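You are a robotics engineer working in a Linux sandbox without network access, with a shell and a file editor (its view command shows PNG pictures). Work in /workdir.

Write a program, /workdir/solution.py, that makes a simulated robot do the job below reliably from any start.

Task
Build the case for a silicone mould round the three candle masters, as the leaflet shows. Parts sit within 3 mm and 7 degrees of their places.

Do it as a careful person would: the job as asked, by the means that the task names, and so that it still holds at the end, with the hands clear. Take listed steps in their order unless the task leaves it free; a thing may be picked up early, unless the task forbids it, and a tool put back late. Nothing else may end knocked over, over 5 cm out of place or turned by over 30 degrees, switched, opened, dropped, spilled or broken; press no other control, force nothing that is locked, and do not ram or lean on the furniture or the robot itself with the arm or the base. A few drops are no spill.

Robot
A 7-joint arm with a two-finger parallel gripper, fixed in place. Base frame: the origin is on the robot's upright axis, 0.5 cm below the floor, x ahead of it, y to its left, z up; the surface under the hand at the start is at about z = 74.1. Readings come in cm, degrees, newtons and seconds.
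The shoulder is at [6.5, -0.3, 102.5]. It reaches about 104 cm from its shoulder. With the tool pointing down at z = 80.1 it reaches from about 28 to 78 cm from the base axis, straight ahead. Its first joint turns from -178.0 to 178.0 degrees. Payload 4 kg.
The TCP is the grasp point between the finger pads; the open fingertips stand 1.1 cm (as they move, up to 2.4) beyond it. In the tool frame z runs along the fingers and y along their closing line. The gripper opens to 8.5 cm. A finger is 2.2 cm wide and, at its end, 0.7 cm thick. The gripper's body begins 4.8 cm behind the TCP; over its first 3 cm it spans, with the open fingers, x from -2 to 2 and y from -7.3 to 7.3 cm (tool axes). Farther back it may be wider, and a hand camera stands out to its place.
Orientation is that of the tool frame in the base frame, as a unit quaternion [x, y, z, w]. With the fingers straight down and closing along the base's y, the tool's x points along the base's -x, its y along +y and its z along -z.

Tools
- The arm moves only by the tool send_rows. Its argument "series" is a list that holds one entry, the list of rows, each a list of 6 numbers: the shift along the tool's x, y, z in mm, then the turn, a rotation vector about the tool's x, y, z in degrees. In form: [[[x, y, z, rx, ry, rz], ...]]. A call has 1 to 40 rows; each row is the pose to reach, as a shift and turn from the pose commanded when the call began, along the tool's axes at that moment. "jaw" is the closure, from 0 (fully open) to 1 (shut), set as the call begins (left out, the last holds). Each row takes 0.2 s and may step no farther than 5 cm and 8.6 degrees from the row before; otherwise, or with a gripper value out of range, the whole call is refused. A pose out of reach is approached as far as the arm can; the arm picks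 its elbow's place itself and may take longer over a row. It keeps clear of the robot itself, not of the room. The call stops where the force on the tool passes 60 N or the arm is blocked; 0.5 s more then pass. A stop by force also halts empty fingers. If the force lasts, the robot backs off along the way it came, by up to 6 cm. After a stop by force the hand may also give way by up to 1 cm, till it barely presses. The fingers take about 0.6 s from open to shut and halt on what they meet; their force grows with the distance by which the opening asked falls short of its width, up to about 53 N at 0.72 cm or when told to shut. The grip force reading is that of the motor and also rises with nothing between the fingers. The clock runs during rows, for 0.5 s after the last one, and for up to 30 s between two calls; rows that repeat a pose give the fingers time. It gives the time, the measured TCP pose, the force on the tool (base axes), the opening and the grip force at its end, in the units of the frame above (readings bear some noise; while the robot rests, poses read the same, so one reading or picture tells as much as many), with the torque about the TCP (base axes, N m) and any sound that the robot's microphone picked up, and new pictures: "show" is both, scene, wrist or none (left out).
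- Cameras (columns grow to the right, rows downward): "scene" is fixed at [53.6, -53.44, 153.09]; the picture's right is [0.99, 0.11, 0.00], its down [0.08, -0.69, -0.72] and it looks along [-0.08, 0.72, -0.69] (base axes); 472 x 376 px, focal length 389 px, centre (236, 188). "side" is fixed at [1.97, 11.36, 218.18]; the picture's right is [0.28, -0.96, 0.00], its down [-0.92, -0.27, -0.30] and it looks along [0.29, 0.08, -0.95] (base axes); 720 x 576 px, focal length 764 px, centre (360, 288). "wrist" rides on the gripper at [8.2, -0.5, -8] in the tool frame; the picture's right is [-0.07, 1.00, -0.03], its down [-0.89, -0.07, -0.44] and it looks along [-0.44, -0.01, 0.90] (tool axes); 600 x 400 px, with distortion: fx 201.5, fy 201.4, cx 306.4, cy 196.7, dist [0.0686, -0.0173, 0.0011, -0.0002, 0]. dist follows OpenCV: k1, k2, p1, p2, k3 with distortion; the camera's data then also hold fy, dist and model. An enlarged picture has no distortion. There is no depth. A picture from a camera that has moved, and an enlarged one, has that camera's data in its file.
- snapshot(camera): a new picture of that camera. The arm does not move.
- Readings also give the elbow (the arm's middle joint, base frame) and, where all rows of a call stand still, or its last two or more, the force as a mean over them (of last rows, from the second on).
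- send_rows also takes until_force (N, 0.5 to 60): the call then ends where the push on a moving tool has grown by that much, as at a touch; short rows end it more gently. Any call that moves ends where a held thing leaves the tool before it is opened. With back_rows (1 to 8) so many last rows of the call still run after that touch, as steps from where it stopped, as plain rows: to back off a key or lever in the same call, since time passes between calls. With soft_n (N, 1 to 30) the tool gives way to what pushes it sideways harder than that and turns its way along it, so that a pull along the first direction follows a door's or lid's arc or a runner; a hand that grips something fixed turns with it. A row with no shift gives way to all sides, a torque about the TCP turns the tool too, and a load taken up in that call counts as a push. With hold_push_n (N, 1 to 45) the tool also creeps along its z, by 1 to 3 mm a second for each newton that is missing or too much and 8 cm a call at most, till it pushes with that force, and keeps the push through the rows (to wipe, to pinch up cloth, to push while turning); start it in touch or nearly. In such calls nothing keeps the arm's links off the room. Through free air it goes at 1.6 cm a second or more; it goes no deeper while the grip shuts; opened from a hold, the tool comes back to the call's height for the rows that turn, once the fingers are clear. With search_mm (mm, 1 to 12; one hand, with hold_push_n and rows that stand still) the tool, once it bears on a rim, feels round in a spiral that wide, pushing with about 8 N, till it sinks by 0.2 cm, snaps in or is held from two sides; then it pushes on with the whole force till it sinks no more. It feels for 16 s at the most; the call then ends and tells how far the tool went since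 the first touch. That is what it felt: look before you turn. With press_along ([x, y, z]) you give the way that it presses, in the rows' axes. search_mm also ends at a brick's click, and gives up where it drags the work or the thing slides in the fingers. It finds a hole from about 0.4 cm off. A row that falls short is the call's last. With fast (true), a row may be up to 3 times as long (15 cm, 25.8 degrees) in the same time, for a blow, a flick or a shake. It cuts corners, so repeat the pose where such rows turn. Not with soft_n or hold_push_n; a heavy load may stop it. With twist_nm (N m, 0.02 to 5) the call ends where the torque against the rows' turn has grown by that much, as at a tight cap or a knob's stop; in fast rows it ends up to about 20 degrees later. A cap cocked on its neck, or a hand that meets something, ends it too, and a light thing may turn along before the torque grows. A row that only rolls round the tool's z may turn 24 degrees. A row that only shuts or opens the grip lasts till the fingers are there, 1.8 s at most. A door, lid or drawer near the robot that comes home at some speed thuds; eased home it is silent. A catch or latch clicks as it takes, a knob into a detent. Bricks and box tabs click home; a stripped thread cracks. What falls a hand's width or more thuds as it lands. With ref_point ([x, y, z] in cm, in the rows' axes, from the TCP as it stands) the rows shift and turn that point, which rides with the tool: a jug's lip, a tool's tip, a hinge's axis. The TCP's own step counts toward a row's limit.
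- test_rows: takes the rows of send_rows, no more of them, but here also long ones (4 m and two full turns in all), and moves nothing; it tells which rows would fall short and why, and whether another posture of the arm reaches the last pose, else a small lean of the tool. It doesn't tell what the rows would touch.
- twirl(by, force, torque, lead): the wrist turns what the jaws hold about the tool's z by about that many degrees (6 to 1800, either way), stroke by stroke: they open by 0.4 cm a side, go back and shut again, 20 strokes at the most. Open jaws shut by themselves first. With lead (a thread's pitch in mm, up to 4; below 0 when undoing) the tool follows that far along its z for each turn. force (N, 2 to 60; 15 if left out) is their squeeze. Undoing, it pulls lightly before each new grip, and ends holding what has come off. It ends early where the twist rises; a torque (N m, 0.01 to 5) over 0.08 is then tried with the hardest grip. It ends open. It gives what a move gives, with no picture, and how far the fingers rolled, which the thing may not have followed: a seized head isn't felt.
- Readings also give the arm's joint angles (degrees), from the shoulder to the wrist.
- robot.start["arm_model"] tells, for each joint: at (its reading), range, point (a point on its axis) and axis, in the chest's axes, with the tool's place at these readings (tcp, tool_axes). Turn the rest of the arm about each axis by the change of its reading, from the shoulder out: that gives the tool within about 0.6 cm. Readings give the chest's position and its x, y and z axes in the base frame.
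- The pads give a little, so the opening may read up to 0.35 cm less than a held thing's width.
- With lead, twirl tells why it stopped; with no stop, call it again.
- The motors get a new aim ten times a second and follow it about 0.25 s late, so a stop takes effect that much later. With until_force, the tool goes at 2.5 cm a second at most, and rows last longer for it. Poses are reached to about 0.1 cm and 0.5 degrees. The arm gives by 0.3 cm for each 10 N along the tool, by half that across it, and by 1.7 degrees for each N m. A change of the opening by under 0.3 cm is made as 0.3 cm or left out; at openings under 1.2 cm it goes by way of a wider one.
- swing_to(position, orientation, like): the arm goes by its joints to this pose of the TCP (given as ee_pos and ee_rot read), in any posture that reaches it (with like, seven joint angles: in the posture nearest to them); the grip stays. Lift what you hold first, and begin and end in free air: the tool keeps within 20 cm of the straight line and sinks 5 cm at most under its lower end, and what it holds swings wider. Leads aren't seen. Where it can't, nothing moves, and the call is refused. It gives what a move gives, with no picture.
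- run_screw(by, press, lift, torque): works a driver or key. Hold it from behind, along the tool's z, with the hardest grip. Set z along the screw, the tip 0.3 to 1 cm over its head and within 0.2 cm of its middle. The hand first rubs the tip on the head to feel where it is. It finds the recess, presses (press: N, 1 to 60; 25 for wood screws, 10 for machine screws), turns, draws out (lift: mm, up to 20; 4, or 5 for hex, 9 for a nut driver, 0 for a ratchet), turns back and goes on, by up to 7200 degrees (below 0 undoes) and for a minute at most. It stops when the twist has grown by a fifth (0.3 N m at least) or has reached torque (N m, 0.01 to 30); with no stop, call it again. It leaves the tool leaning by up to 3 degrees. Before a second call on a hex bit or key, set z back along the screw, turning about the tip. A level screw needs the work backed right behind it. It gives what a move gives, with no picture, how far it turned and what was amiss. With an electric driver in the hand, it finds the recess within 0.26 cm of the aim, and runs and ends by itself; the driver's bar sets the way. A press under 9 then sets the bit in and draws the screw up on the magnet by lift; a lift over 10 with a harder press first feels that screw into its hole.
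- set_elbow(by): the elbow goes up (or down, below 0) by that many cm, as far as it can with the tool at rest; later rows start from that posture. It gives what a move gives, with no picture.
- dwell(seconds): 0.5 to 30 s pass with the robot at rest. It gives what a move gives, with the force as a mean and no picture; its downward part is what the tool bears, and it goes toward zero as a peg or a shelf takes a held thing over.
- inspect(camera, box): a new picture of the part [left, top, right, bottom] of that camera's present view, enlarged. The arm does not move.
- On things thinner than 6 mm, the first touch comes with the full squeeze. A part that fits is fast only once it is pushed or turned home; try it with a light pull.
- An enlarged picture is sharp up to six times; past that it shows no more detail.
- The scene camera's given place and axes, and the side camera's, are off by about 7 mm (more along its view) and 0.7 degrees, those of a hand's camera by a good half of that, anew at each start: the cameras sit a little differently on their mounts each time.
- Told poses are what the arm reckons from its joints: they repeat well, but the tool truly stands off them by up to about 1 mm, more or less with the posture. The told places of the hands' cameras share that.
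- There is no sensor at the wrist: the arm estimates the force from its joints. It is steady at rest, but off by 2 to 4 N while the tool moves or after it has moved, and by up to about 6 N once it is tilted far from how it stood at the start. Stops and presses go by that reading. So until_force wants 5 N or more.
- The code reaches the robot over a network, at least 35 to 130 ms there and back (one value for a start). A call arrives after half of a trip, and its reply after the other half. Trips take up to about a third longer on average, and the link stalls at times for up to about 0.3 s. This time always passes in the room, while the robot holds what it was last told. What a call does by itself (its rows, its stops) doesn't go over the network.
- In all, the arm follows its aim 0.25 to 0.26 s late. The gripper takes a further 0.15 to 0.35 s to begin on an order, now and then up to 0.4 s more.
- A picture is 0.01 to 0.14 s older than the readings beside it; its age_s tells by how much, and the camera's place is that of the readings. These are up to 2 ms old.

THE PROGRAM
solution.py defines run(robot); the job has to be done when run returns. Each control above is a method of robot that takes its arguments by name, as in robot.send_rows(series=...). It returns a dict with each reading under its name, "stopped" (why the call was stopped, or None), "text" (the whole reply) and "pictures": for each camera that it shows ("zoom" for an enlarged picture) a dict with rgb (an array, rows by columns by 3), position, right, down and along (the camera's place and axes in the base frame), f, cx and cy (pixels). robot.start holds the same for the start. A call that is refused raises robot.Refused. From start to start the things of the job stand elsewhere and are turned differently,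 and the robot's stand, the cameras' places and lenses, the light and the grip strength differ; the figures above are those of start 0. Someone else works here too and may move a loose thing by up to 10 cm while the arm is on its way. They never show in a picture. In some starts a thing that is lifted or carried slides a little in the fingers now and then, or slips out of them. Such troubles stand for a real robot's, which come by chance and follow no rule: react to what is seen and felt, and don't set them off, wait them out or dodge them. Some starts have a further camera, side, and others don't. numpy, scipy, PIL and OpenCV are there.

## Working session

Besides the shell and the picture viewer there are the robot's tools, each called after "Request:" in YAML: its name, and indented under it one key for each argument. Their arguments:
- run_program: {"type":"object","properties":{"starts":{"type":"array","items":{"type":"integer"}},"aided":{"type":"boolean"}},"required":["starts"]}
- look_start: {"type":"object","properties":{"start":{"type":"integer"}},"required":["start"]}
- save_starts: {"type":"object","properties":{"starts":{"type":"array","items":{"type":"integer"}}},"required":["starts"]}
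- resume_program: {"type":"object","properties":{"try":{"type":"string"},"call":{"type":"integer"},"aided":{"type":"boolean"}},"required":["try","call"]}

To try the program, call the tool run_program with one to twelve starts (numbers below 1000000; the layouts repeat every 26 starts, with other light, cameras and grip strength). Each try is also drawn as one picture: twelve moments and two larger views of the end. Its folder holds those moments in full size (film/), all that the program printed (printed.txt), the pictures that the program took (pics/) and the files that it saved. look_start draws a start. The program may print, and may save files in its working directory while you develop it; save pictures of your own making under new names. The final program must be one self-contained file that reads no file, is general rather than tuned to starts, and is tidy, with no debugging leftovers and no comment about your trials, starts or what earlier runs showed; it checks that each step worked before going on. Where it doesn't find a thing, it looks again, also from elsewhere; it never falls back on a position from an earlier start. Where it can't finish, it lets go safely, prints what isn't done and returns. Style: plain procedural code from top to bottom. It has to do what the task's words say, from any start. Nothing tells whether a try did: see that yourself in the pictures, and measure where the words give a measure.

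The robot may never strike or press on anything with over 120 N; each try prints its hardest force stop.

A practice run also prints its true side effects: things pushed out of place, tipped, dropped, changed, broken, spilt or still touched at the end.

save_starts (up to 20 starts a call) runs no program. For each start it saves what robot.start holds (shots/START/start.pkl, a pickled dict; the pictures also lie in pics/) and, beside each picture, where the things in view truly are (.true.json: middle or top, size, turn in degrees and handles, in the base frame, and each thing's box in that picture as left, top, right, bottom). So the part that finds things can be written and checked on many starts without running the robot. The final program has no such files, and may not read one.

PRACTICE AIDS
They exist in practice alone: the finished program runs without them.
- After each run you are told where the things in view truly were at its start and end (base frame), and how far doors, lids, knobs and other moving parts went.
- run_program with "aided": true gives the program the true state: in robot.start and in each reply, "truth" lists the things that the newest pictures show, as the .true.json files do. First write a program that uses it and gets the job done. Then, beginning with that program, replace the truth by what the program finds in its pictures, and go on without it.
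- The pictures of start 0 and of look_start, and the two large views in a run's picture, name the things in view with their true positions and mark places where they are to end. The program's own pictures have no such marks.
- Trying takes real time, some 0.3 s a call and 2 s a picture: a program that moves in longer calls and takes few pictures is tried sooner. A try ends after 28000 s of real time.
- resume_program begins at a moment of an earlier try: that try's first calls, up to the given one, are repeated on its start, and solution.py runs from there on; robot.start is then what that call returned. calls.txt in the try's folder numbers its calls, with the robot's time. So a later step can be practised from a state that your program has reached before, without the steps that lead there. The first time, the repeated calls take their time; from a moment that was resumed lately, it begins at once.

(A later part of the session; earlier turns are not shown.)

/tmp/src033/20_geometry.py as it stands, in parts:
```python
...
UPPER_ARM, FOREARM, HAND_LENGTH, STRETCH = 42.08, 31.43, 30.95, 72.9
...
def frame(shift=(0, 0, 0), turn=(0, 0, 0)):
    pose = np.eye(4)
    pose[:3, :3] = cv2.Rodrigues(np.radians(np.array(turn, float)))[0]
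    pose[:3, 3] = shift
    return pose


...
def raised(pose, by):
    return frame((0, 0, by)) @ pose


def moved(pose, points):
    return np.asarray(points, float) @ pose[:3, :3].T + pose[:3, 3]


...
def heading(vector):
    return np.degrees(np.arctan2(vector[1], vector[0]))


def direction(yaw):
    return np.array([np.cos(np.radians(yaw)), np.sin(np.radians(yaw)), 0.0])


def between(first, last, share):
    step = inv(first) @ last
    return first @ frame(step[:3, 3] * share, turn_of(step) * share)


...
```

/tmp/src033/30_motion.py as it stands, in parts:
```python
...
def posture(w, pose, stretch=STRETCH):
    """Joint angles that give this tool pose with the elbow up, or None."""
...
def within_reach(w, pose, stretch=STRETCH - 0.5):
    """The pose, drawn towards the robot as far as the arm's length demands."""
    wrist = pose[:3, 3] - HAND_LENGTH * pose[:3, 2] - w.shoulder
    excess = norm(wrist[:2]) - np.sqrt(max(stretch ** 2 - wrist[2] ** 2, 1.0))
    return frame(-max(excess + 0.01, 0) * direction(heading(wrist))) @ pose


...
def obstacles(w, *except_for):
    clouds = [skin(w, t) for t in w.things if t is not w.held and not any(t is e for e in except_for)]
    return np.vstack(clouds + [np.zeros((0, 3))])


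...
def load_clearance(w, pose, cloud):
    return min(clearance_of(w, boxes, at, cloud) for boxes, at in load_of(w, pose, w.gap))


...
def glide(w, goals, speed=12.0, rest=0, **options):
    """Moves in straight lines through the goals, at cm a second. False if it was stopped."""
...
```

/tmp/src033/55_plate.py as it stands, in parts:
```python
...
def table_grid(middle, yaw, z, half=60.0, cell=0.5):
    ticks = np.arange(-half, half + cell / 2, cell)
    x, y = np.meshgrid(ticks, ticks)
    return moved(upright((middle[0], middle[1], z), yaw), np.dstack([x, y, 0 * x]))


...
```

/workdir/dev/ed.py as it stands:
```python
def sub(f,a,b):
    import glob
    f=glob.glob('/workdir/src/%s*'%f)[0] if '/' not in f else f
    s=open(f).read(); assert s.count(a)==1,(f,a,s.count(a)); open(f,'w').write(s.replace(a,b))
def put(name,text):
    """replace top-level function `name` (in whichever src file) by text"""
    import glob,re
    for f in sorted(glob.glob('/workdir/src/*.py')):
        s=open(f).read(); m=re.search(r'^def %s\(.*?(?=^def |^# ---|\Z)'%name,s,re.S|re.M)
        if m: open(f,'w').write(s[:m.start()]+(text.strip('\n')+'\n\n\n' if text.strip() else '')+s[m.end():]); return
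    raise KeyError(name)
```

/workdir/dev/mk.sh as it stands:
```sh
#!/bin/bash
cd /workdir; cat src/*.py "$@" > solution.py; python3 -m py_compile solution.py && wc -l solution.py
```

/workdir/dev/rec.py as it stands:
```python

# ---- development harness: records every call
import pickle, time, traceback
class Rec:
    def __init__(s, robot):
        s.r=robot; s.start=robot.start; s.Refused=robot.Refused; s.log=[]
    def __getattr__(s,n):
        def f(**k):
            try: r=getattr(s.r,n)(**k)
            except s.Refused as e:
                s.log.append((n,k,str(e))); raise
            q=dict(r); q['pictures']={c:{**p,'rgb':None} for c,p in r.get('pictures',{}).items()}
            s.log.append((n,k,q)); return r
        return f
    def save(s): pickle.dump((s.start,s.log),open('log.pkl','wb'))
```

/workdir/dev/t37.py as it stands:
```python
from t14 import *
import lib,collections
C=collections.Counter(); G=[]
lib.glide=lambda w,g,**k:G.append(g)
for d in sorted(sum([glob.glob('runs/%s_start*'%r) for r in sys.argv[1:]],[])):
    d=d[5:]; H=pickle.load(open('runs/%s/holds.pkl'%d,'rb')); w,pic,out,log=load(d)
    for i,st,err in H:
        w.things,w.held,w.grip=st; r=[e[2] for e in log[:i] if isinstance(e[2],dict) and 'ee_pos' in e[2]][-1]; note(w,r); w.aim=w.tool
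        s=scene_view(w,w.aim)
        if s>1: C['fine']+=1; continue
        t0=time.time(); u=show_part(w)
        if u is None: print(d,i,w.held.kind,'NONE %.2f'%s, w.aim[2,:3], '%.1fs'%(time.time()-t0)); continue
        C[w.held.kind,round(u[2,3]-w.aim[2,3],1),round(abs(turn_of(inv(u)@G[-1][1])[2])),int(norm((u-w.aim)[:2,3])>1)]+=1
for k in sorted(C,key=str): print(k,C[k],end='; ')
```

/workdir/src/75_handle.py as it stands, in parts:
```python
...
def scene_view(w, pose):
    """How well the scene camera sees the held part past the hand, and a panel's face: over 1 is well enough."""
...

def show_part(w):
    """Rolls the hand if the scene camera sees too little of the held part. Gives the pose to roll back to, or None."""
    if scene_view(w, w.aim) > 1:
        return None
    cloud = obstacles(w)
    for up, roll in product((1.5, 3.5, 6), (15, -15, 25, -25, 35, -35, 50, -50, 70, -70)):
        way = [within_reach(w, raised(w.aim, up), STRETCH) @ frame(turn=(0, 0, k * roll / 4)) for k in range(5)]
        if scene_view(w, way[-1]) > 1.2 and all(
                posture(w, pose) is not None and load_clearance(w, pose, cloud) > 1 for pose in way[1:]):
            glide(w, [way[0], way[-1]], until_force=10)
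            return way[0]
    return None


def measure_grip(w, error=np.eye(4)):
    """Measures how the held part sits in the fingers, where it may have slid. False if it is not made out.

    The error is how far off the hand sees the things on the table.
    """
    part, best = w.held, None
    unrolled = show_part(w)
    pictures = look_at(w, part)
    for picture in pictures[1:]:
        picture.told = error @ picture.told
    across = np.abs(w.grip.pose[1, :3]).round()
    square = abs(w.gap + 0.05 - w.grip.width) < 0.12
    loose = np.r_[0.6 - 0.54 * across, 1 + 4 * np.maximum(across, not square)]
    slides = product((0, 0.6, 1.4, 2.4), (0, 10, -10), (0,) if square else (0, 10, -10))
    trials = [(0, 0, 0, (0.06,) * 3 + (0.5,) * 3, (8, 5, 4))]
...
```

```bash
cd /workdir && cat src/70_plan.py
```

```text
# ---------------------------------------------------------------- where parts can rest

def make_rest(kind, base, offset, depth=0.0, cost=0.0):
    """A place for a part: its pose on a base thing (or on the table), and how deep it is set in there."""
    return SimpleNamespace(kind=kind, base=base, offset=offset, depth=depth, cost=cost)


def pose_of(rest):
    return rest.offset if rest.base is None else rest.base.pose @ rest.offset


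def make_seats(w, order):
    """The places of the parts on the plate, in the order of the leaflet's steps."""
    pins = SOCKET_FLOOR + POST_TOP
    rows = [(kind, (k - 1) * PEG_PITCH, 0, 0, PLATE_TOP, PEG_TOP) for k, kind in enumerate(order)]
    rows += [("post", x, y, 0, SOCKET_FLOOR, PLATE_TOP) for y, x in product((POST_Y, -POST_Y), (POST_X, -POST_X))]
    rows += [("long", 0, y, 0, PLATE_TOP, pins) for y in (POST_Y, -POST_Y)]
    rows += [("short", x, 0, 90, PLATE_TOP, pins) for x in (-POST_X, POST_X)]
    rows += [("tie", x, 0, 90, SOCKET_FLOOR + POST_SHOULDER, pins) for x in (-POST_X, POST_X)]
    return [make_rest(kind, w.plate, upright(moved(w.scale, (x, y, z)), yaw), (top - z) * w.scale[2, 2])
            for kind, x, y, yaw, z, top in rows]


def turns_of(w, kind):
    """The turns that leave a part looking the same."""
    if kind in MASTERS + ("post",):
        return [upright((0, 0, 0), yaw) for yaw in (0, 90, 180, 270)]
    over = frame(2 * centre_of(w, kind), (180, 0, 0))
    return [upright((0, 0, 0), yaw) @ flip for flip, yaw in product((np.eye(4), over), (0, 180))]


def in_place(part):
    return part.seat is not None and not part.lost


def open_seats(w):
    return [seat for seat in w.seats if not any(in_place(part) and part.seat is seat for part in w.things)]


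def free_spot(w, part):
    """A place on the table, well within reach, that is far from all other things."""
    grid = table_grid(w.plate.pose[:3, 3], 0, w.plate.pose[2, 3], cell=1.0).reshape(-1, 3)
    room = KDTree(obstacles(w, part)[:, :2]).query(grid[:, :2])[0]
    away = grid[:, :2] - w.shoulder[:2]
    merit = (room.clip(0, 16) - 3 * (beyond(w.table_bounds, grid) + 3).clip(0)
             - 0.4 * (np.abs(norm(away, axis=1) - 52) - 6).clip(0) - 0.03 * np.abs(heading(away.T) - w.ahead))
    return grid[merit.argmax()]


def table_rests(w, part):
    """The ways to set a part down on a free spot; the more easily it would topple, the more they cost."""
    spot, rests = free_spot(w, part), []
    stances = [(0, 0, 0), (0, 90, 0)]
    if part.kind != "post":
        stances.append((0, 22, 0) if part.kind in MASTERS else (90, 0, 0))
    for stance, yaw in product(stances, (0, 45, 90, 135, 180, 270)):
        turn = frame(turn=stance) @ frame(-centre_of(w, part.kind))
        size = np.ptp(moved(turn @ w.scale, w.shapes[part.kind].box), axis=0)
        if yaw < 180 or (stance[1] and part.kind in MASTERS + ("post",)):
            pose = upright(spot + (0, 0, size[2] / 2), bearing(w, spot) + yaw) @ turn
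            rests.append(make_rest(part.kind, None, pose, cost=size[2] / size[:2].min() + stance[1] % 90 / 3))
    return [rest for rest in rests if rest.cost < 10]


def slot_rests(w, part):
    """The ways to stand a panel in the empty slots of the blocks, on its foot or on its end."""
    rests = []
    for block, side in product(things_of(w, "block") if part.kind in PANELS else [], (-1, 1)):
        slot = frame(moved(w.scale, (0, side * SLOT_Y, SLOT_FLOOR)))
        on_end = frame((0, 0, size_of(w, part.kind)[0] / 2), (0, 90, 0)) @ frame(-centre_of(w, part.kind))
        if not block.lost and not overlaps(w, "short", block.pose @ slot, all_but(w, part)):
            stances = [on_end] + [np.eye(4)] * (part.kind == "short" or side < 0)
            depth = (BLOCK_TOP - SLOT_FLOOR) * w.scale[2, 2]
            rests += [make_rest(part.kind, block, slot @ stance, depth, 2.0 + 2 * (stance is on_end))
                      for stance in stances]
    return rests


# ---------------------------------------------------------------- choosing grasps

def size_of(w, kind):
    return np.ptp(moved(w.scale, w.shapes[kind].box), axis=0)


def grip_sites(w, kind, tilt):
    """Where a part can be held with the hand at this tilt.

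    A site is its cost, the part's width there, the part's stance, a point in that stance, and how far
    beyond the point the fingertips reach.
    """
    length, width, top = size_of(w, kind)
    sine = np.sin(np.radians(tilt))
    low = 0.25 + 0.9 * abs(sine)
    standing, on_side = np.eye(4), frame((0, top / 2, width / 2), (90, 0, 0))
    if kind == "post":
        return [(cost, width, standing, (0, 0, top - 3.2), bite) for cost, bite in ((0, 1.6), (4, 0))]
    if abs(tilt) > 90:
        return [(6, width, standing, (sine, 0, 1.3), 0)]
    if kind in MASTERS:
        x, half, z = moved(w.scale, HEADS[kind])
        return [(0, width, standing, (sine, 0, low), 0)] + [
            (8, 2 * half, upright((0, 0, 0), yaw), (x + sine, 0, z + low), 0)
            for yaw in ((0, 30, -30) if kind == "fluted" else (0,))]
    sites = []
    for share in (0, -0.12, 0.12, -0.25, 0.25, -0.36, 0.36):
        cost, x = 10 * abs(share), share * length
        if kind == "tie":
            sites += [(cost, width, standing, (x + sine, 0, low), 0), (cost, top, on_side, (x + sine, 0, low), 0)]
        else:
            sites += [(cost, width, standing, (x, 0, top - 1), 1.0), (cost + 4, width, standing, (x, 0, top - 1), 0.2),
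                      (cost + 4, top, on_side, (x, 0, 1.1 * abs(sine)), 0)]
    return sites


def grips(w, kind):
    """The ways to hold a part, best first: cost, width, and the part's pose in the tool frame."""
    options = []
    tilts = (-90, -72, -60, -52, -45, -37, -30, -15, -7, 0, 5, 10, 17, 25, 33, 40, 47, 55, 62, 75, 90)
    for tilt in tilts + (-125, 145) * (kind in MASTERS):
        for cost, width, stance, point, bite in grip_sites(w, kind, tilt):
            pose = inv(hand_pose(point, 0, tilt) @ frame((0, 0, bite - fingertip(width)))) @ stance
            body = np.delete(hand_boxes(width), [0, 1, 2, 4, 5, 6], axis=0)
            if box_clearance(body, moved(pose @ w.scale, w.shapes[kind].skin)) > 0.3:
                options.append(SimpleNamespace(cost=cost + abs(tilt) / (12 if tilt > 0 else 8), width=width, pose=pose))
    return sorted(options, key=lambda grip: grip.cost)


def clear_level(w):
    """A height over the finished case and all loose parts."""
    return w.plate.pose[2, 3] + (SOCKET_FLOOR + POST_TOP) * w.scale[2, 2] + 2.5


def way_cost(w, way, gap, cloud):
    """What speaks against the open hand taking this way; infinite if it cannot."""
    postures = []
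    for pose in way:
        postures.append(posture(w, pose))
        if postures[-1] is None:
            return np.inf
    boxes = hand_boxes(gap)
    heights = plane_clearance(boxes, min(way, key=lambda pose: pose[2, 3]), np.array([0, 0, 1, -w.plate.pose[2, 3]]))
    if heights.min() < -0.1 or heights[8:].min() < 0.8:
        return np.inf
    clearance = 3.0
    for (first, last), share in product(zip(way, way[1:]), (0, 0.3, 0.6)):
        clearance = min(clearance, clearance_of(w, boxes, first + share * (last - first), cloud))
        if clearance < 0.15:
            return np.inf
    turn, _, _, bend, _, _, roll = postures[1]
    tried = sum(np.exp(-norm(way[0] - pose) / 2 - norm(turn_of(inv(pose) @ way[0])) / 25) for pose in w.failed_holds)
    return 1.0 / clearance + tried ** 2 + abs(roll) / 400 + max(0, 25 - bend) / 10 + max(0, turn - 90) / 5


def best_hold(w, kind, pose, grip, straight, cloud, askew=((0, 0),)):
    """The best way for the hand to hold a part at this pose by this grip, leaning or turned as askew allows.

    The way leads straight out by so much, then on till the part and the fingers are clear.
    """
    best = SimpleNamespace(cost=np.inf)
    pads = frame((0, 0, fingertip(grip.width) - 0.8))
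    own = moved(pose @ w.scale, w.shapes[kind].skin)
    shut = hand_boxes(grip.width)[[1, 2, 5, 6]]
    tips_touch = kind in PANELS and grip.width > 1
    everything = np.vstack([own, cloud - (0, 0, 0.3 * tips_touch)])
    for turn in turns_of(w, kind):
        square = pose @ turn @ inv(grip.pose)
        out = straight * ((0, 0, 1) - square[2, 1] * square[:3, 1])
        rise = max(clear_level(w) - own[:, 2].min(), own[:, 2].max() + 4 - square[2, 3], straight)
        for (lean, skew), play in product(askew if square[2, 2] < -0.3 else (), (2.0, 0.9)):
            penalty = abs(lean) / max(grip.width, 1) + abs(skew) / 3
            if penalty + 2 / play < best.cost:
                tool = raised(square @ pads @ frame(turn=(lean, 0, 0) + skew * square[2, :3]) @ inv(pads),
                              grip.width * abs(lean) / 90)
                way = [tool, frame(out) @ tool, within_reach(w, frame((*out[:2], rise)) @ tool)]
                gap = min(grip.width + play + abs(skew) / 10, FULL_GAP)
                cost = penalty + way_cost(w, way, gap, everything)
                if cost < best.cost and clearance_of(w, shut, tool, cloud) > 0.15:
                    best = SimpleNamespace(cost=cost, way=way, gap=gap, turn=turn)
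    return best


def surroundings(w, part, pose):
    cloud = obstacles(w, part)
    return cloud[norm(cloud - pose[:3, 3], axis=1) < 42]


def best_pick(w, part, grip, cloud):
    """The best way to take a part. A standing panel or a lying bar leans or turns to suit the closing fingers."""
    straight, askew = 1.0, [(0, 0)]
    if grip.width < 1:
        straight, askew = 2.2, [(lean, 0) for lean in (0, 2, -2, 4, -4, 6, -6, 9, -9)]
    elif grip.width < 3 and np.ptp(skin(w, part)[:, 2]) < 3:
        askew = [(0, skew) for skew in (0, 25, -25, 38, -38, 50, -50)] + [(lean, 0) for lean in (10, -10, 18, -18)]
    return best_hold(w, part.kind, part.pose, grip, straight, cloud, askew)


def best_put(w, part, grip, rest, cloud):
    return best_hold(w, part.kind, pose_of(rest), grip, rest.depth + HOVER, cloud)


def plan_move(w, part, rests):
    """The best grip for taking the part to one of the rests, with the holds at both ends."""
    best = SimpleNamespace(cost=np.inf)
    around, *clouds = [surroundings(w, part, pose) for pose in [part.pose] + [pose_of(rest) for rest in rests]]
    for grip in [w.grip] if part is w.held else grips(w, part.kind):
        if grip.cost + min([rest.cost for rest in rests], default=np.inf) + 2.5 >= best.cost:
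            break
        pick = SimpleNamespace(cost=0) if part is w.held else best_pick(w, part, grip, around)
        for rest, cloud in zip(rests, clouds):
            cost = grip.cost + pick.cost + rest.cost
            if cost + 1 < best.cost:
                put = best_put(w, part, grip, rest, cloud)
                if cost + put.cost < best.cost:
                    best = SimpleNamespace(cost=cost + put.cost, part=part, grip=grip, pick=pick, put=put, rest=rest)
    return best


def lengthwise(w, part):
    """The heading of a lying part's longest side."""
    return heading(max(part.pose[:2, :3].T * size_of(w, part.kind)[:, None], key=norm))


def laid_flat(w, part):
    """The pose of a part once it no longer leans on anything."""
    up = max(np.vstack([part.pose[:3, :3].T, -part.pose[:3, :3].T]), key=lambda axis: axis[2])
    centre = moved(part.pose, centre_of(w, part.kind))
    pose = frame(centre, np.degrees(np.cross(up, (0, 0, 1)))) @ frame(-centre) @ part.pose
    return raised(pose, w.plate.pose[2, 3] - moved(pose @ w.scale, w.shapes[part.kind].skin)[:, 2].min())


def plan_press(w, part, shifts, cloud):
    """The best way to set the fingertips on a lying part and to take it through these shifts."""
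    best = SimpleNamespace(cost=np.inf)
    own, along = skin(w, part), lengthwise(w, part)
    length, width = np.ptp(own @ direction(along)), np.ptp(own @ direction(along + 90))
    for share, yaw, tilt in product((0, -0.22, 0.22), range(0, 360, 30), (0, 20, 35, 50, -20, -35)):
        spot = moved(part.pose, centre_of(w, part.kind)) + share * length * direction(along)
        spot[2] = own[norm((own - spot)[:, :2], axis=1) < 1.5, 2].max() + 0.5 + 1.1 * abs(np.sin(np.radians(tilt)))
        field = np.maximum((width - 3.5, length * (1 - 2 * abs(share)) - 3.5), 0.01)
        gap = min(7, *field / (np.abs(direction(yaw)[:2]) + 1e-6))
        cost = abs(tilt) / 20 + 10 * abs(share) + (7 - gap) / 2
        if cost < best.cost:
            path = [shift @ hand_pose(spot, along + yaw, tilt) @ frame((0, 0, -fingertip(gap))) for shift in shifts]
            way = [within_reach(w, raised(path[0], clear_level(w) - spot[2])), raised(path[0], 3), *path]
            cost += way_cost(w, way + [raised(path[-1], 3)], gap, cloud)
            if cost < best.cost and clearance_of(w, hand_boxes(gap), path[0], own) > 0.2:
                best = SimpleNamespace(cost=cost, part=part, rest=None, way=way, gap=gap,
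                                       goal=shifts[-1] @ laid_flat(w, part))
    return best


def slide_paths(w, part):
    """The ways to slide a lying part into the open without touching anything new, shortest first: effort and shifts."""
    own, centre = skin(w, part)[::3], moved(part.pose, centre_of(w, part.kind))
    near = [thing for thing in all_but(w, part) if distance_to(w, thing, own).min() < 27]
    axes = upright(centre, lengthwise(w, part))

    def room(shift):
        points = moved(shift, own)
        return np.array([distance_to(w, thing, points).min() for thing in near]
                        + [(points @ w.wall[:3]).min() + w.wall[3], w.brink @ shift @ axes[:, 3] - 2])

    needed = np.minimum(room(np.eye(4)) - 0.25, 0.7)
    moves = product(range(-24, 25, 3), range(-12, 13, 3), range(-60, 61, 20))
    even = np.linspace(0, 1, 9)
    early, late = (2 * even).clip(0, 1), (2 * even - 1).clip(0, 1)
    for effort, x, y, yaw in sorted((np.hypot(x, y) / 2 + abs(yaw) / 10, x, y, yaw) for x, y, yaw in moves):
        for along, across in ((even, even), (even, late), (early, late)):
            shifts = [axes @ upright((k * x, n * y, 0), n * yaw) @ inv(axes) for k, n in zip(along, across)]
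            if room(shifts[-1]).min() > 2.2 and all((room(shift) > needed).all() for shift in shifts[1:]):
                yield effort, shifts
                break


def plan_slide(w, part, options, to_beat):
    """The best way to slide a lying part to where it can be taken by one of these grips, unless to_beat is better."""
    best, cloud = to_beat, surroundings(w, part, part.pose)
    for effort, shifts in slide_paths(w, part):
        if effort + options[0].cost + 11 > best.cost:
            break
        later = SimpleNamespace(kind=part.kind, pose=shifts[-1] @ laid_flat(w, part))
        cost = effort + 7 + min(grip.cost + best_pick(w, later, grip, cloud).cost for grip in options)
        if cost < best.cost:
            plan = plan_press(w, part, shifts, cloud)
            plan.cost += cost
            best = min(best, plan, key=lambda p: p.cost)
    return best


def plan_detour(w, part, seat):
    """The first move of the best way to the seat on which the part is slid aside, or set down and taken anew."""
    stops = table_rests(w, part) + slot_rests(w, part)
    options = grips(w, part.kind)
    clouds = [surroundings(w, part, pose_of(rest)) for rest in [seat] + stops]
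    holds = np.array([[best_put(w, part, grip, rest, cloud).cost for grip in options]
                      for rest, cloud in zip([seat] + stops, clouds)])
    to_go = np.r_[0, np.full(len(stops), np.inf)]
    for _ in range(4):
        by_grip = (holds + to_go[:, None]).min(0) + [grip.cost for grip in options]
        to_go[1:] = (holds[1:] + by_grip).min(1) + [stop.cost + 8 for stop in stops]
    for stop, cost in zip(stops, to_go[1:]):
        stop.cost = cost
    plan = plan_move(w, part, stops)
    for grip, cost in zip(options, by_grip):
        grip.cost = cost
    level = [grip for grip in options if np.isfinite(grip.cost)
             and any(abs((part.pose @ turn @ inv(grip.pose))[2, 1]) < 0.65 for turn in turns_of(w, part.kind))]
    if level and part is not w.held and np.ptp(skin(w, part)[:, 2]) < 5.5:
        return plan_slide(w, part, sorted(level, key=lambda grip: grip.cost)[:20], plan)
    return plan


def seats_in_reach(w, shift=(0, 0, 0)):
    """Whether the hand could well set a part into each open seat, were the plate shifted so."""
    cloud = obstacles(w, w.plate, *things_of(w, *COUNTS))
    return all(any(best_hold(w, seat.kind, frame(shift) @ pose_of(seat), grip, seat.depth + HOVER, cloud).cost < 8
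                   for grip in w.easy_grips[seat.kind]) for seat in open_seats(w))


def plan_pull(w):
    """The hand's way for drawing the plate by its middle to the nearest free place with all seats in reach, or None."""
    own, middle = skin(w, w.plate)[::3], moved(solid_pose(w, w.plate), (0, 0, PLATE_TOP))
    others = landmarks(w, w.plate)
    cloud = obstacles(w, w.plate, *[part for part in riders(w, w.plate) if within(w, part, middle, 0.5)])

    def room(shift):
        points = own + shift
        return np.array([distance_to(w, thing, points).min() for thing in others]
                        + [(points @ w.brink[:3]).min() + w.brink[3]])

    needed = np.minimum(room(0) - 0.1, 0.7)
    for distance, aside in product((3, 4.5, 6, 8, 10, 12), sorted(range(-180, 180, 10), key=abs)):
        shift = -distance * direction(bearing(w, middle) + aside)
        if (all((room(share * shift) > needed).all() for share in (0.25, 0.5, 0.75, 1))
                and seats_in_reach(w, shift * (1 - 1 / distance)) and seats_in_reach(w, shift)):
            ways = []
            for yaw in (0, 180):
                down = hand_pose(middle + (0, 0, fingertip(0) + 0.2), heading(w.plate.pose[:3, 0]) + yaw)
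                ways.append([within_reach(w, raised(down, 12)), raised(down, 4), down, frame(shift) @ down])
            way = min(ways, key=lambda way: way_cost(w, way, PULL_GAP, cloud))
            if np.isfinite(way_cost(w, way, PULL_GAP, cloud)):
                return way
    return None
```

```bash
cd /workdir && python3 - <<'E'
import sys; sys.path.insert(0,'dev')
from ed import *
put('show_part','''def show_part(w):
    """Turns the hand if the scene camera sees too little of the held part. Gives the pose to turn back to, or None."""
    if scene_view(w, w.aim) > 1:
        return None
    cloud = np.vstack([obstacles(w), table_grid(w.aim[:3, 3], 0, w.plate.pose[2, 3], cell=1.0).reshape(-1, 3)])
    lean_away = 0.6 * direction(heading(moved(inv(w.aim), w.robot.start["pictures"]["scene"]["position"])) + 90)
    axes = np.array([(0, 0, 1), (0, 0, -1), lean_away])
    for up, angle, axis in product((1.5, 3.5, 6), (15, 25, 35, 50, 70), axes):
        way = [within_reach(w, raised(w.aim, up) @ frame(turn=k * angle * axis / 4), STRETCH) for k in range(5)]
        if scene_view(w, way[-1]) > 1.2 and all(
                posture(w, pose) is not None and load_clearance(w, pose, cloud) > 1 for pose in way[1:]):
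            glide(w, [way[0], way[-1]], until_force=10)
            return way[0]
    return None
''')
s=open('src/75_handle.py').read().replace('unrolled','unturned'); open('src/75_handle.py','w').write(s)
E
grep -n -A8 "^def table_grid" src/*.py
sed -i 's/round(abs(turn_of(inv(u)@G\[-1\]\[1\])\[2\])),int(norm((u-w.aim)\[:2,3\])>1)/"roll" if abs(turn_of(inv(u)@G[-1][1])[2])>1 else round(norm(turn_of(inv(u)@G[-1][1]))),int(norm((G[-1][1]-w.aim)[:2,3])\/3)/; s/round(u\[2,3\]-w.aim\[2,3\],1)/round(float(u[2,3]-w.aim[2,3]),1)/' dev/t37.py; python3 dev/t37.py 028 029 030 032 034
```

```text
src/55_plate.py:3:def table_grid(middle, yaw, z, half=60.0, cell=0.5):
src/55_plate.py-4-    ticks = np.arange(-half, half + cell / 2, cell)
src/55_plate.py-5-    x, y = np.meshgrid(ticks, ticks)
src/55_plate.py-6-    return moved(upright((middle[0], middle[1], z), yaw), np.dstack([x, y, 0 * x]))
src/55_plate.py-7-
src/55_plate.py-8-
src/55_plate.py-9-def spot_plate(w, picture, middle, half):
src/55_plate.py-10-    """The grey rectangle of the plate's shape near the middle, at its height: merit, place, yaw and scale."""
src/55_plate.py-11-    grey, table = [likeness(w, picture, kind) for kind in ("plate", "table")]
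028_start239 84 fluted NONE 0.49 [-0.25  0.   -0.97] 0.1s
028_start239 303 short NONE 0.00 [-0.    0.01 -1.  ] 0.1s
030_start256 98 fluted NONE 0.18 [ 0. -0. -1.] 0.1s
032_start278 224 long NONE 0.14 [ 0.29 -0.01 -0.96] 0.1s
032_start278 241 long NONE 0.22 [ 0.54  0.   -0.84] 0.1s
034_start281 332 short NONE 0.21 [ 0.64  0.   -0.77] 0.1s
034_start290 307 long NONE 0.00 [-0.84 -0.   -0.55] 0.1s
('bubble', 1.5, 'roll', 0) 12; ('bubble', 1.5, 15, 0) 1; ('bubble', 1.5, 21, 0) 2; ('bubble', 1.5, 42, 2) 1; ('bubble', 1.5, 9, 0) 6; ('fluted', 1.5, 'roll', 0) 4; ('fluted', 1.5, 15, 0) 2; ('fluted', 1.5, 21, 0) 1; ('fluted', 1.5, 30, 0) 2; ('fluted', 1.5, 42, 0) 1; ('fluted', 1.5, 9, 0) 6; ('fluted', 3.5, 'roll', 0) 1; ('long', 1.5, 'roll', 0) 90; ('long', 1.5, 15, 0) 3; ('long', 1.5, 30, 4) 1; ('long', 1.5, 9, 0) 3; ('long', 3.5, 21, 0) 1; ('long', 3.5, 42, 0) 1; ('post', 1.5, 'roll', 0) 27; ('post', 1.5, 15, 0) 13; ('post', 1.5, 21, 0) 3; ('post', 1.5, 30, 0) 5; ('post', 1.5, 42, 0) 1; ('post', 1.5, 9, 0) 21; ('post', 6.0, 42, 0) 1; ('short', 1.5, 'roll', 0) 77; ('short', 1.5, 21, 0) 2; ('short', 1.5, 9, 0) 12; ('stepped', 1.5, 'roll', 0) 6; ('stepped', 1.5, 15, 0) 1; ('stepped', 1.5, 21, 0) 1; ('stepped', 1.5, 30, 0) 1; ('stepped', 1.5, 9, 0) 5; ('tie', 1.5, 'roll', 0) 7; ('tie', 1.5, 15, 0) 2; ('tie', 1.5, 15, 1) 1; ('tie', 1.5, 9, 0) 7; ('tie', 1.5, 9, 1) 1; ('tie', 3.5, 15, 0) 1; fine 1501; 
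```

```bash
cd /workdir && python3 - <<'E'
import sys; sys.path.insert(0,'dev')
from ed import *
sub('75','''        way = [within_reach(w, raised(w.aim, up) @ frame(turn=k * angle * axis / 4), STRETCH) for k in range(5)]
        if scene_view(w, way[-1]) > 1.2 and all(
                posture(w, pose) is not None and load_clearance(w, pose, cloud) > 1 for pose in way[1:]):
            glide(w, [way[0], way[-1]], until_force=10)
            return way[0]
''','''        ends = [within_reach(w, raised(w.aim, up) @ frame(turn=by * axis), STRETCH) for by in (0, angle)]
        way = [between(*ends, share) for share in (0.25, 0.5, 0.75, 1)]
        if scene_view(w, ends[1]) > 1.2 and all(
                posture(w, pose) is not None and load_clearance(w, pose, cloud) > 1 for pose in way):
            glide(w, ends, until_force=10)
            return ends[0]
''')
E
python3 dev/t37.py 028 029 030 032 034 | grep NONE; dev/mk.sh dev/rec.py dev/h4.py
```

```text
028_start239 84 fluted NONE 0.49 [-0.25  0.   -0.97] 0.1s
028_start239 303 short NONE 0.00 [-0.    0.01 -1.  ] 0.1s
030_start256 98 fluted NONE 0.18 [ 0. -0. -1.] 0.1s
032_start278 224 long NONE 0.14 [ 0.29 -0.01 -0.96] 0.1s
032_start278 241 long NONE 0.22 [ 0.54  0.   -0.84] 0.1s
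034_start281 332 short NONE 0.21 [ 0.64  0.   -0.77] 0.1s
034_start290 307 long NONE 0.00 [-0.84 -0.   -0.55] 0.1s
2031 solution.py
```

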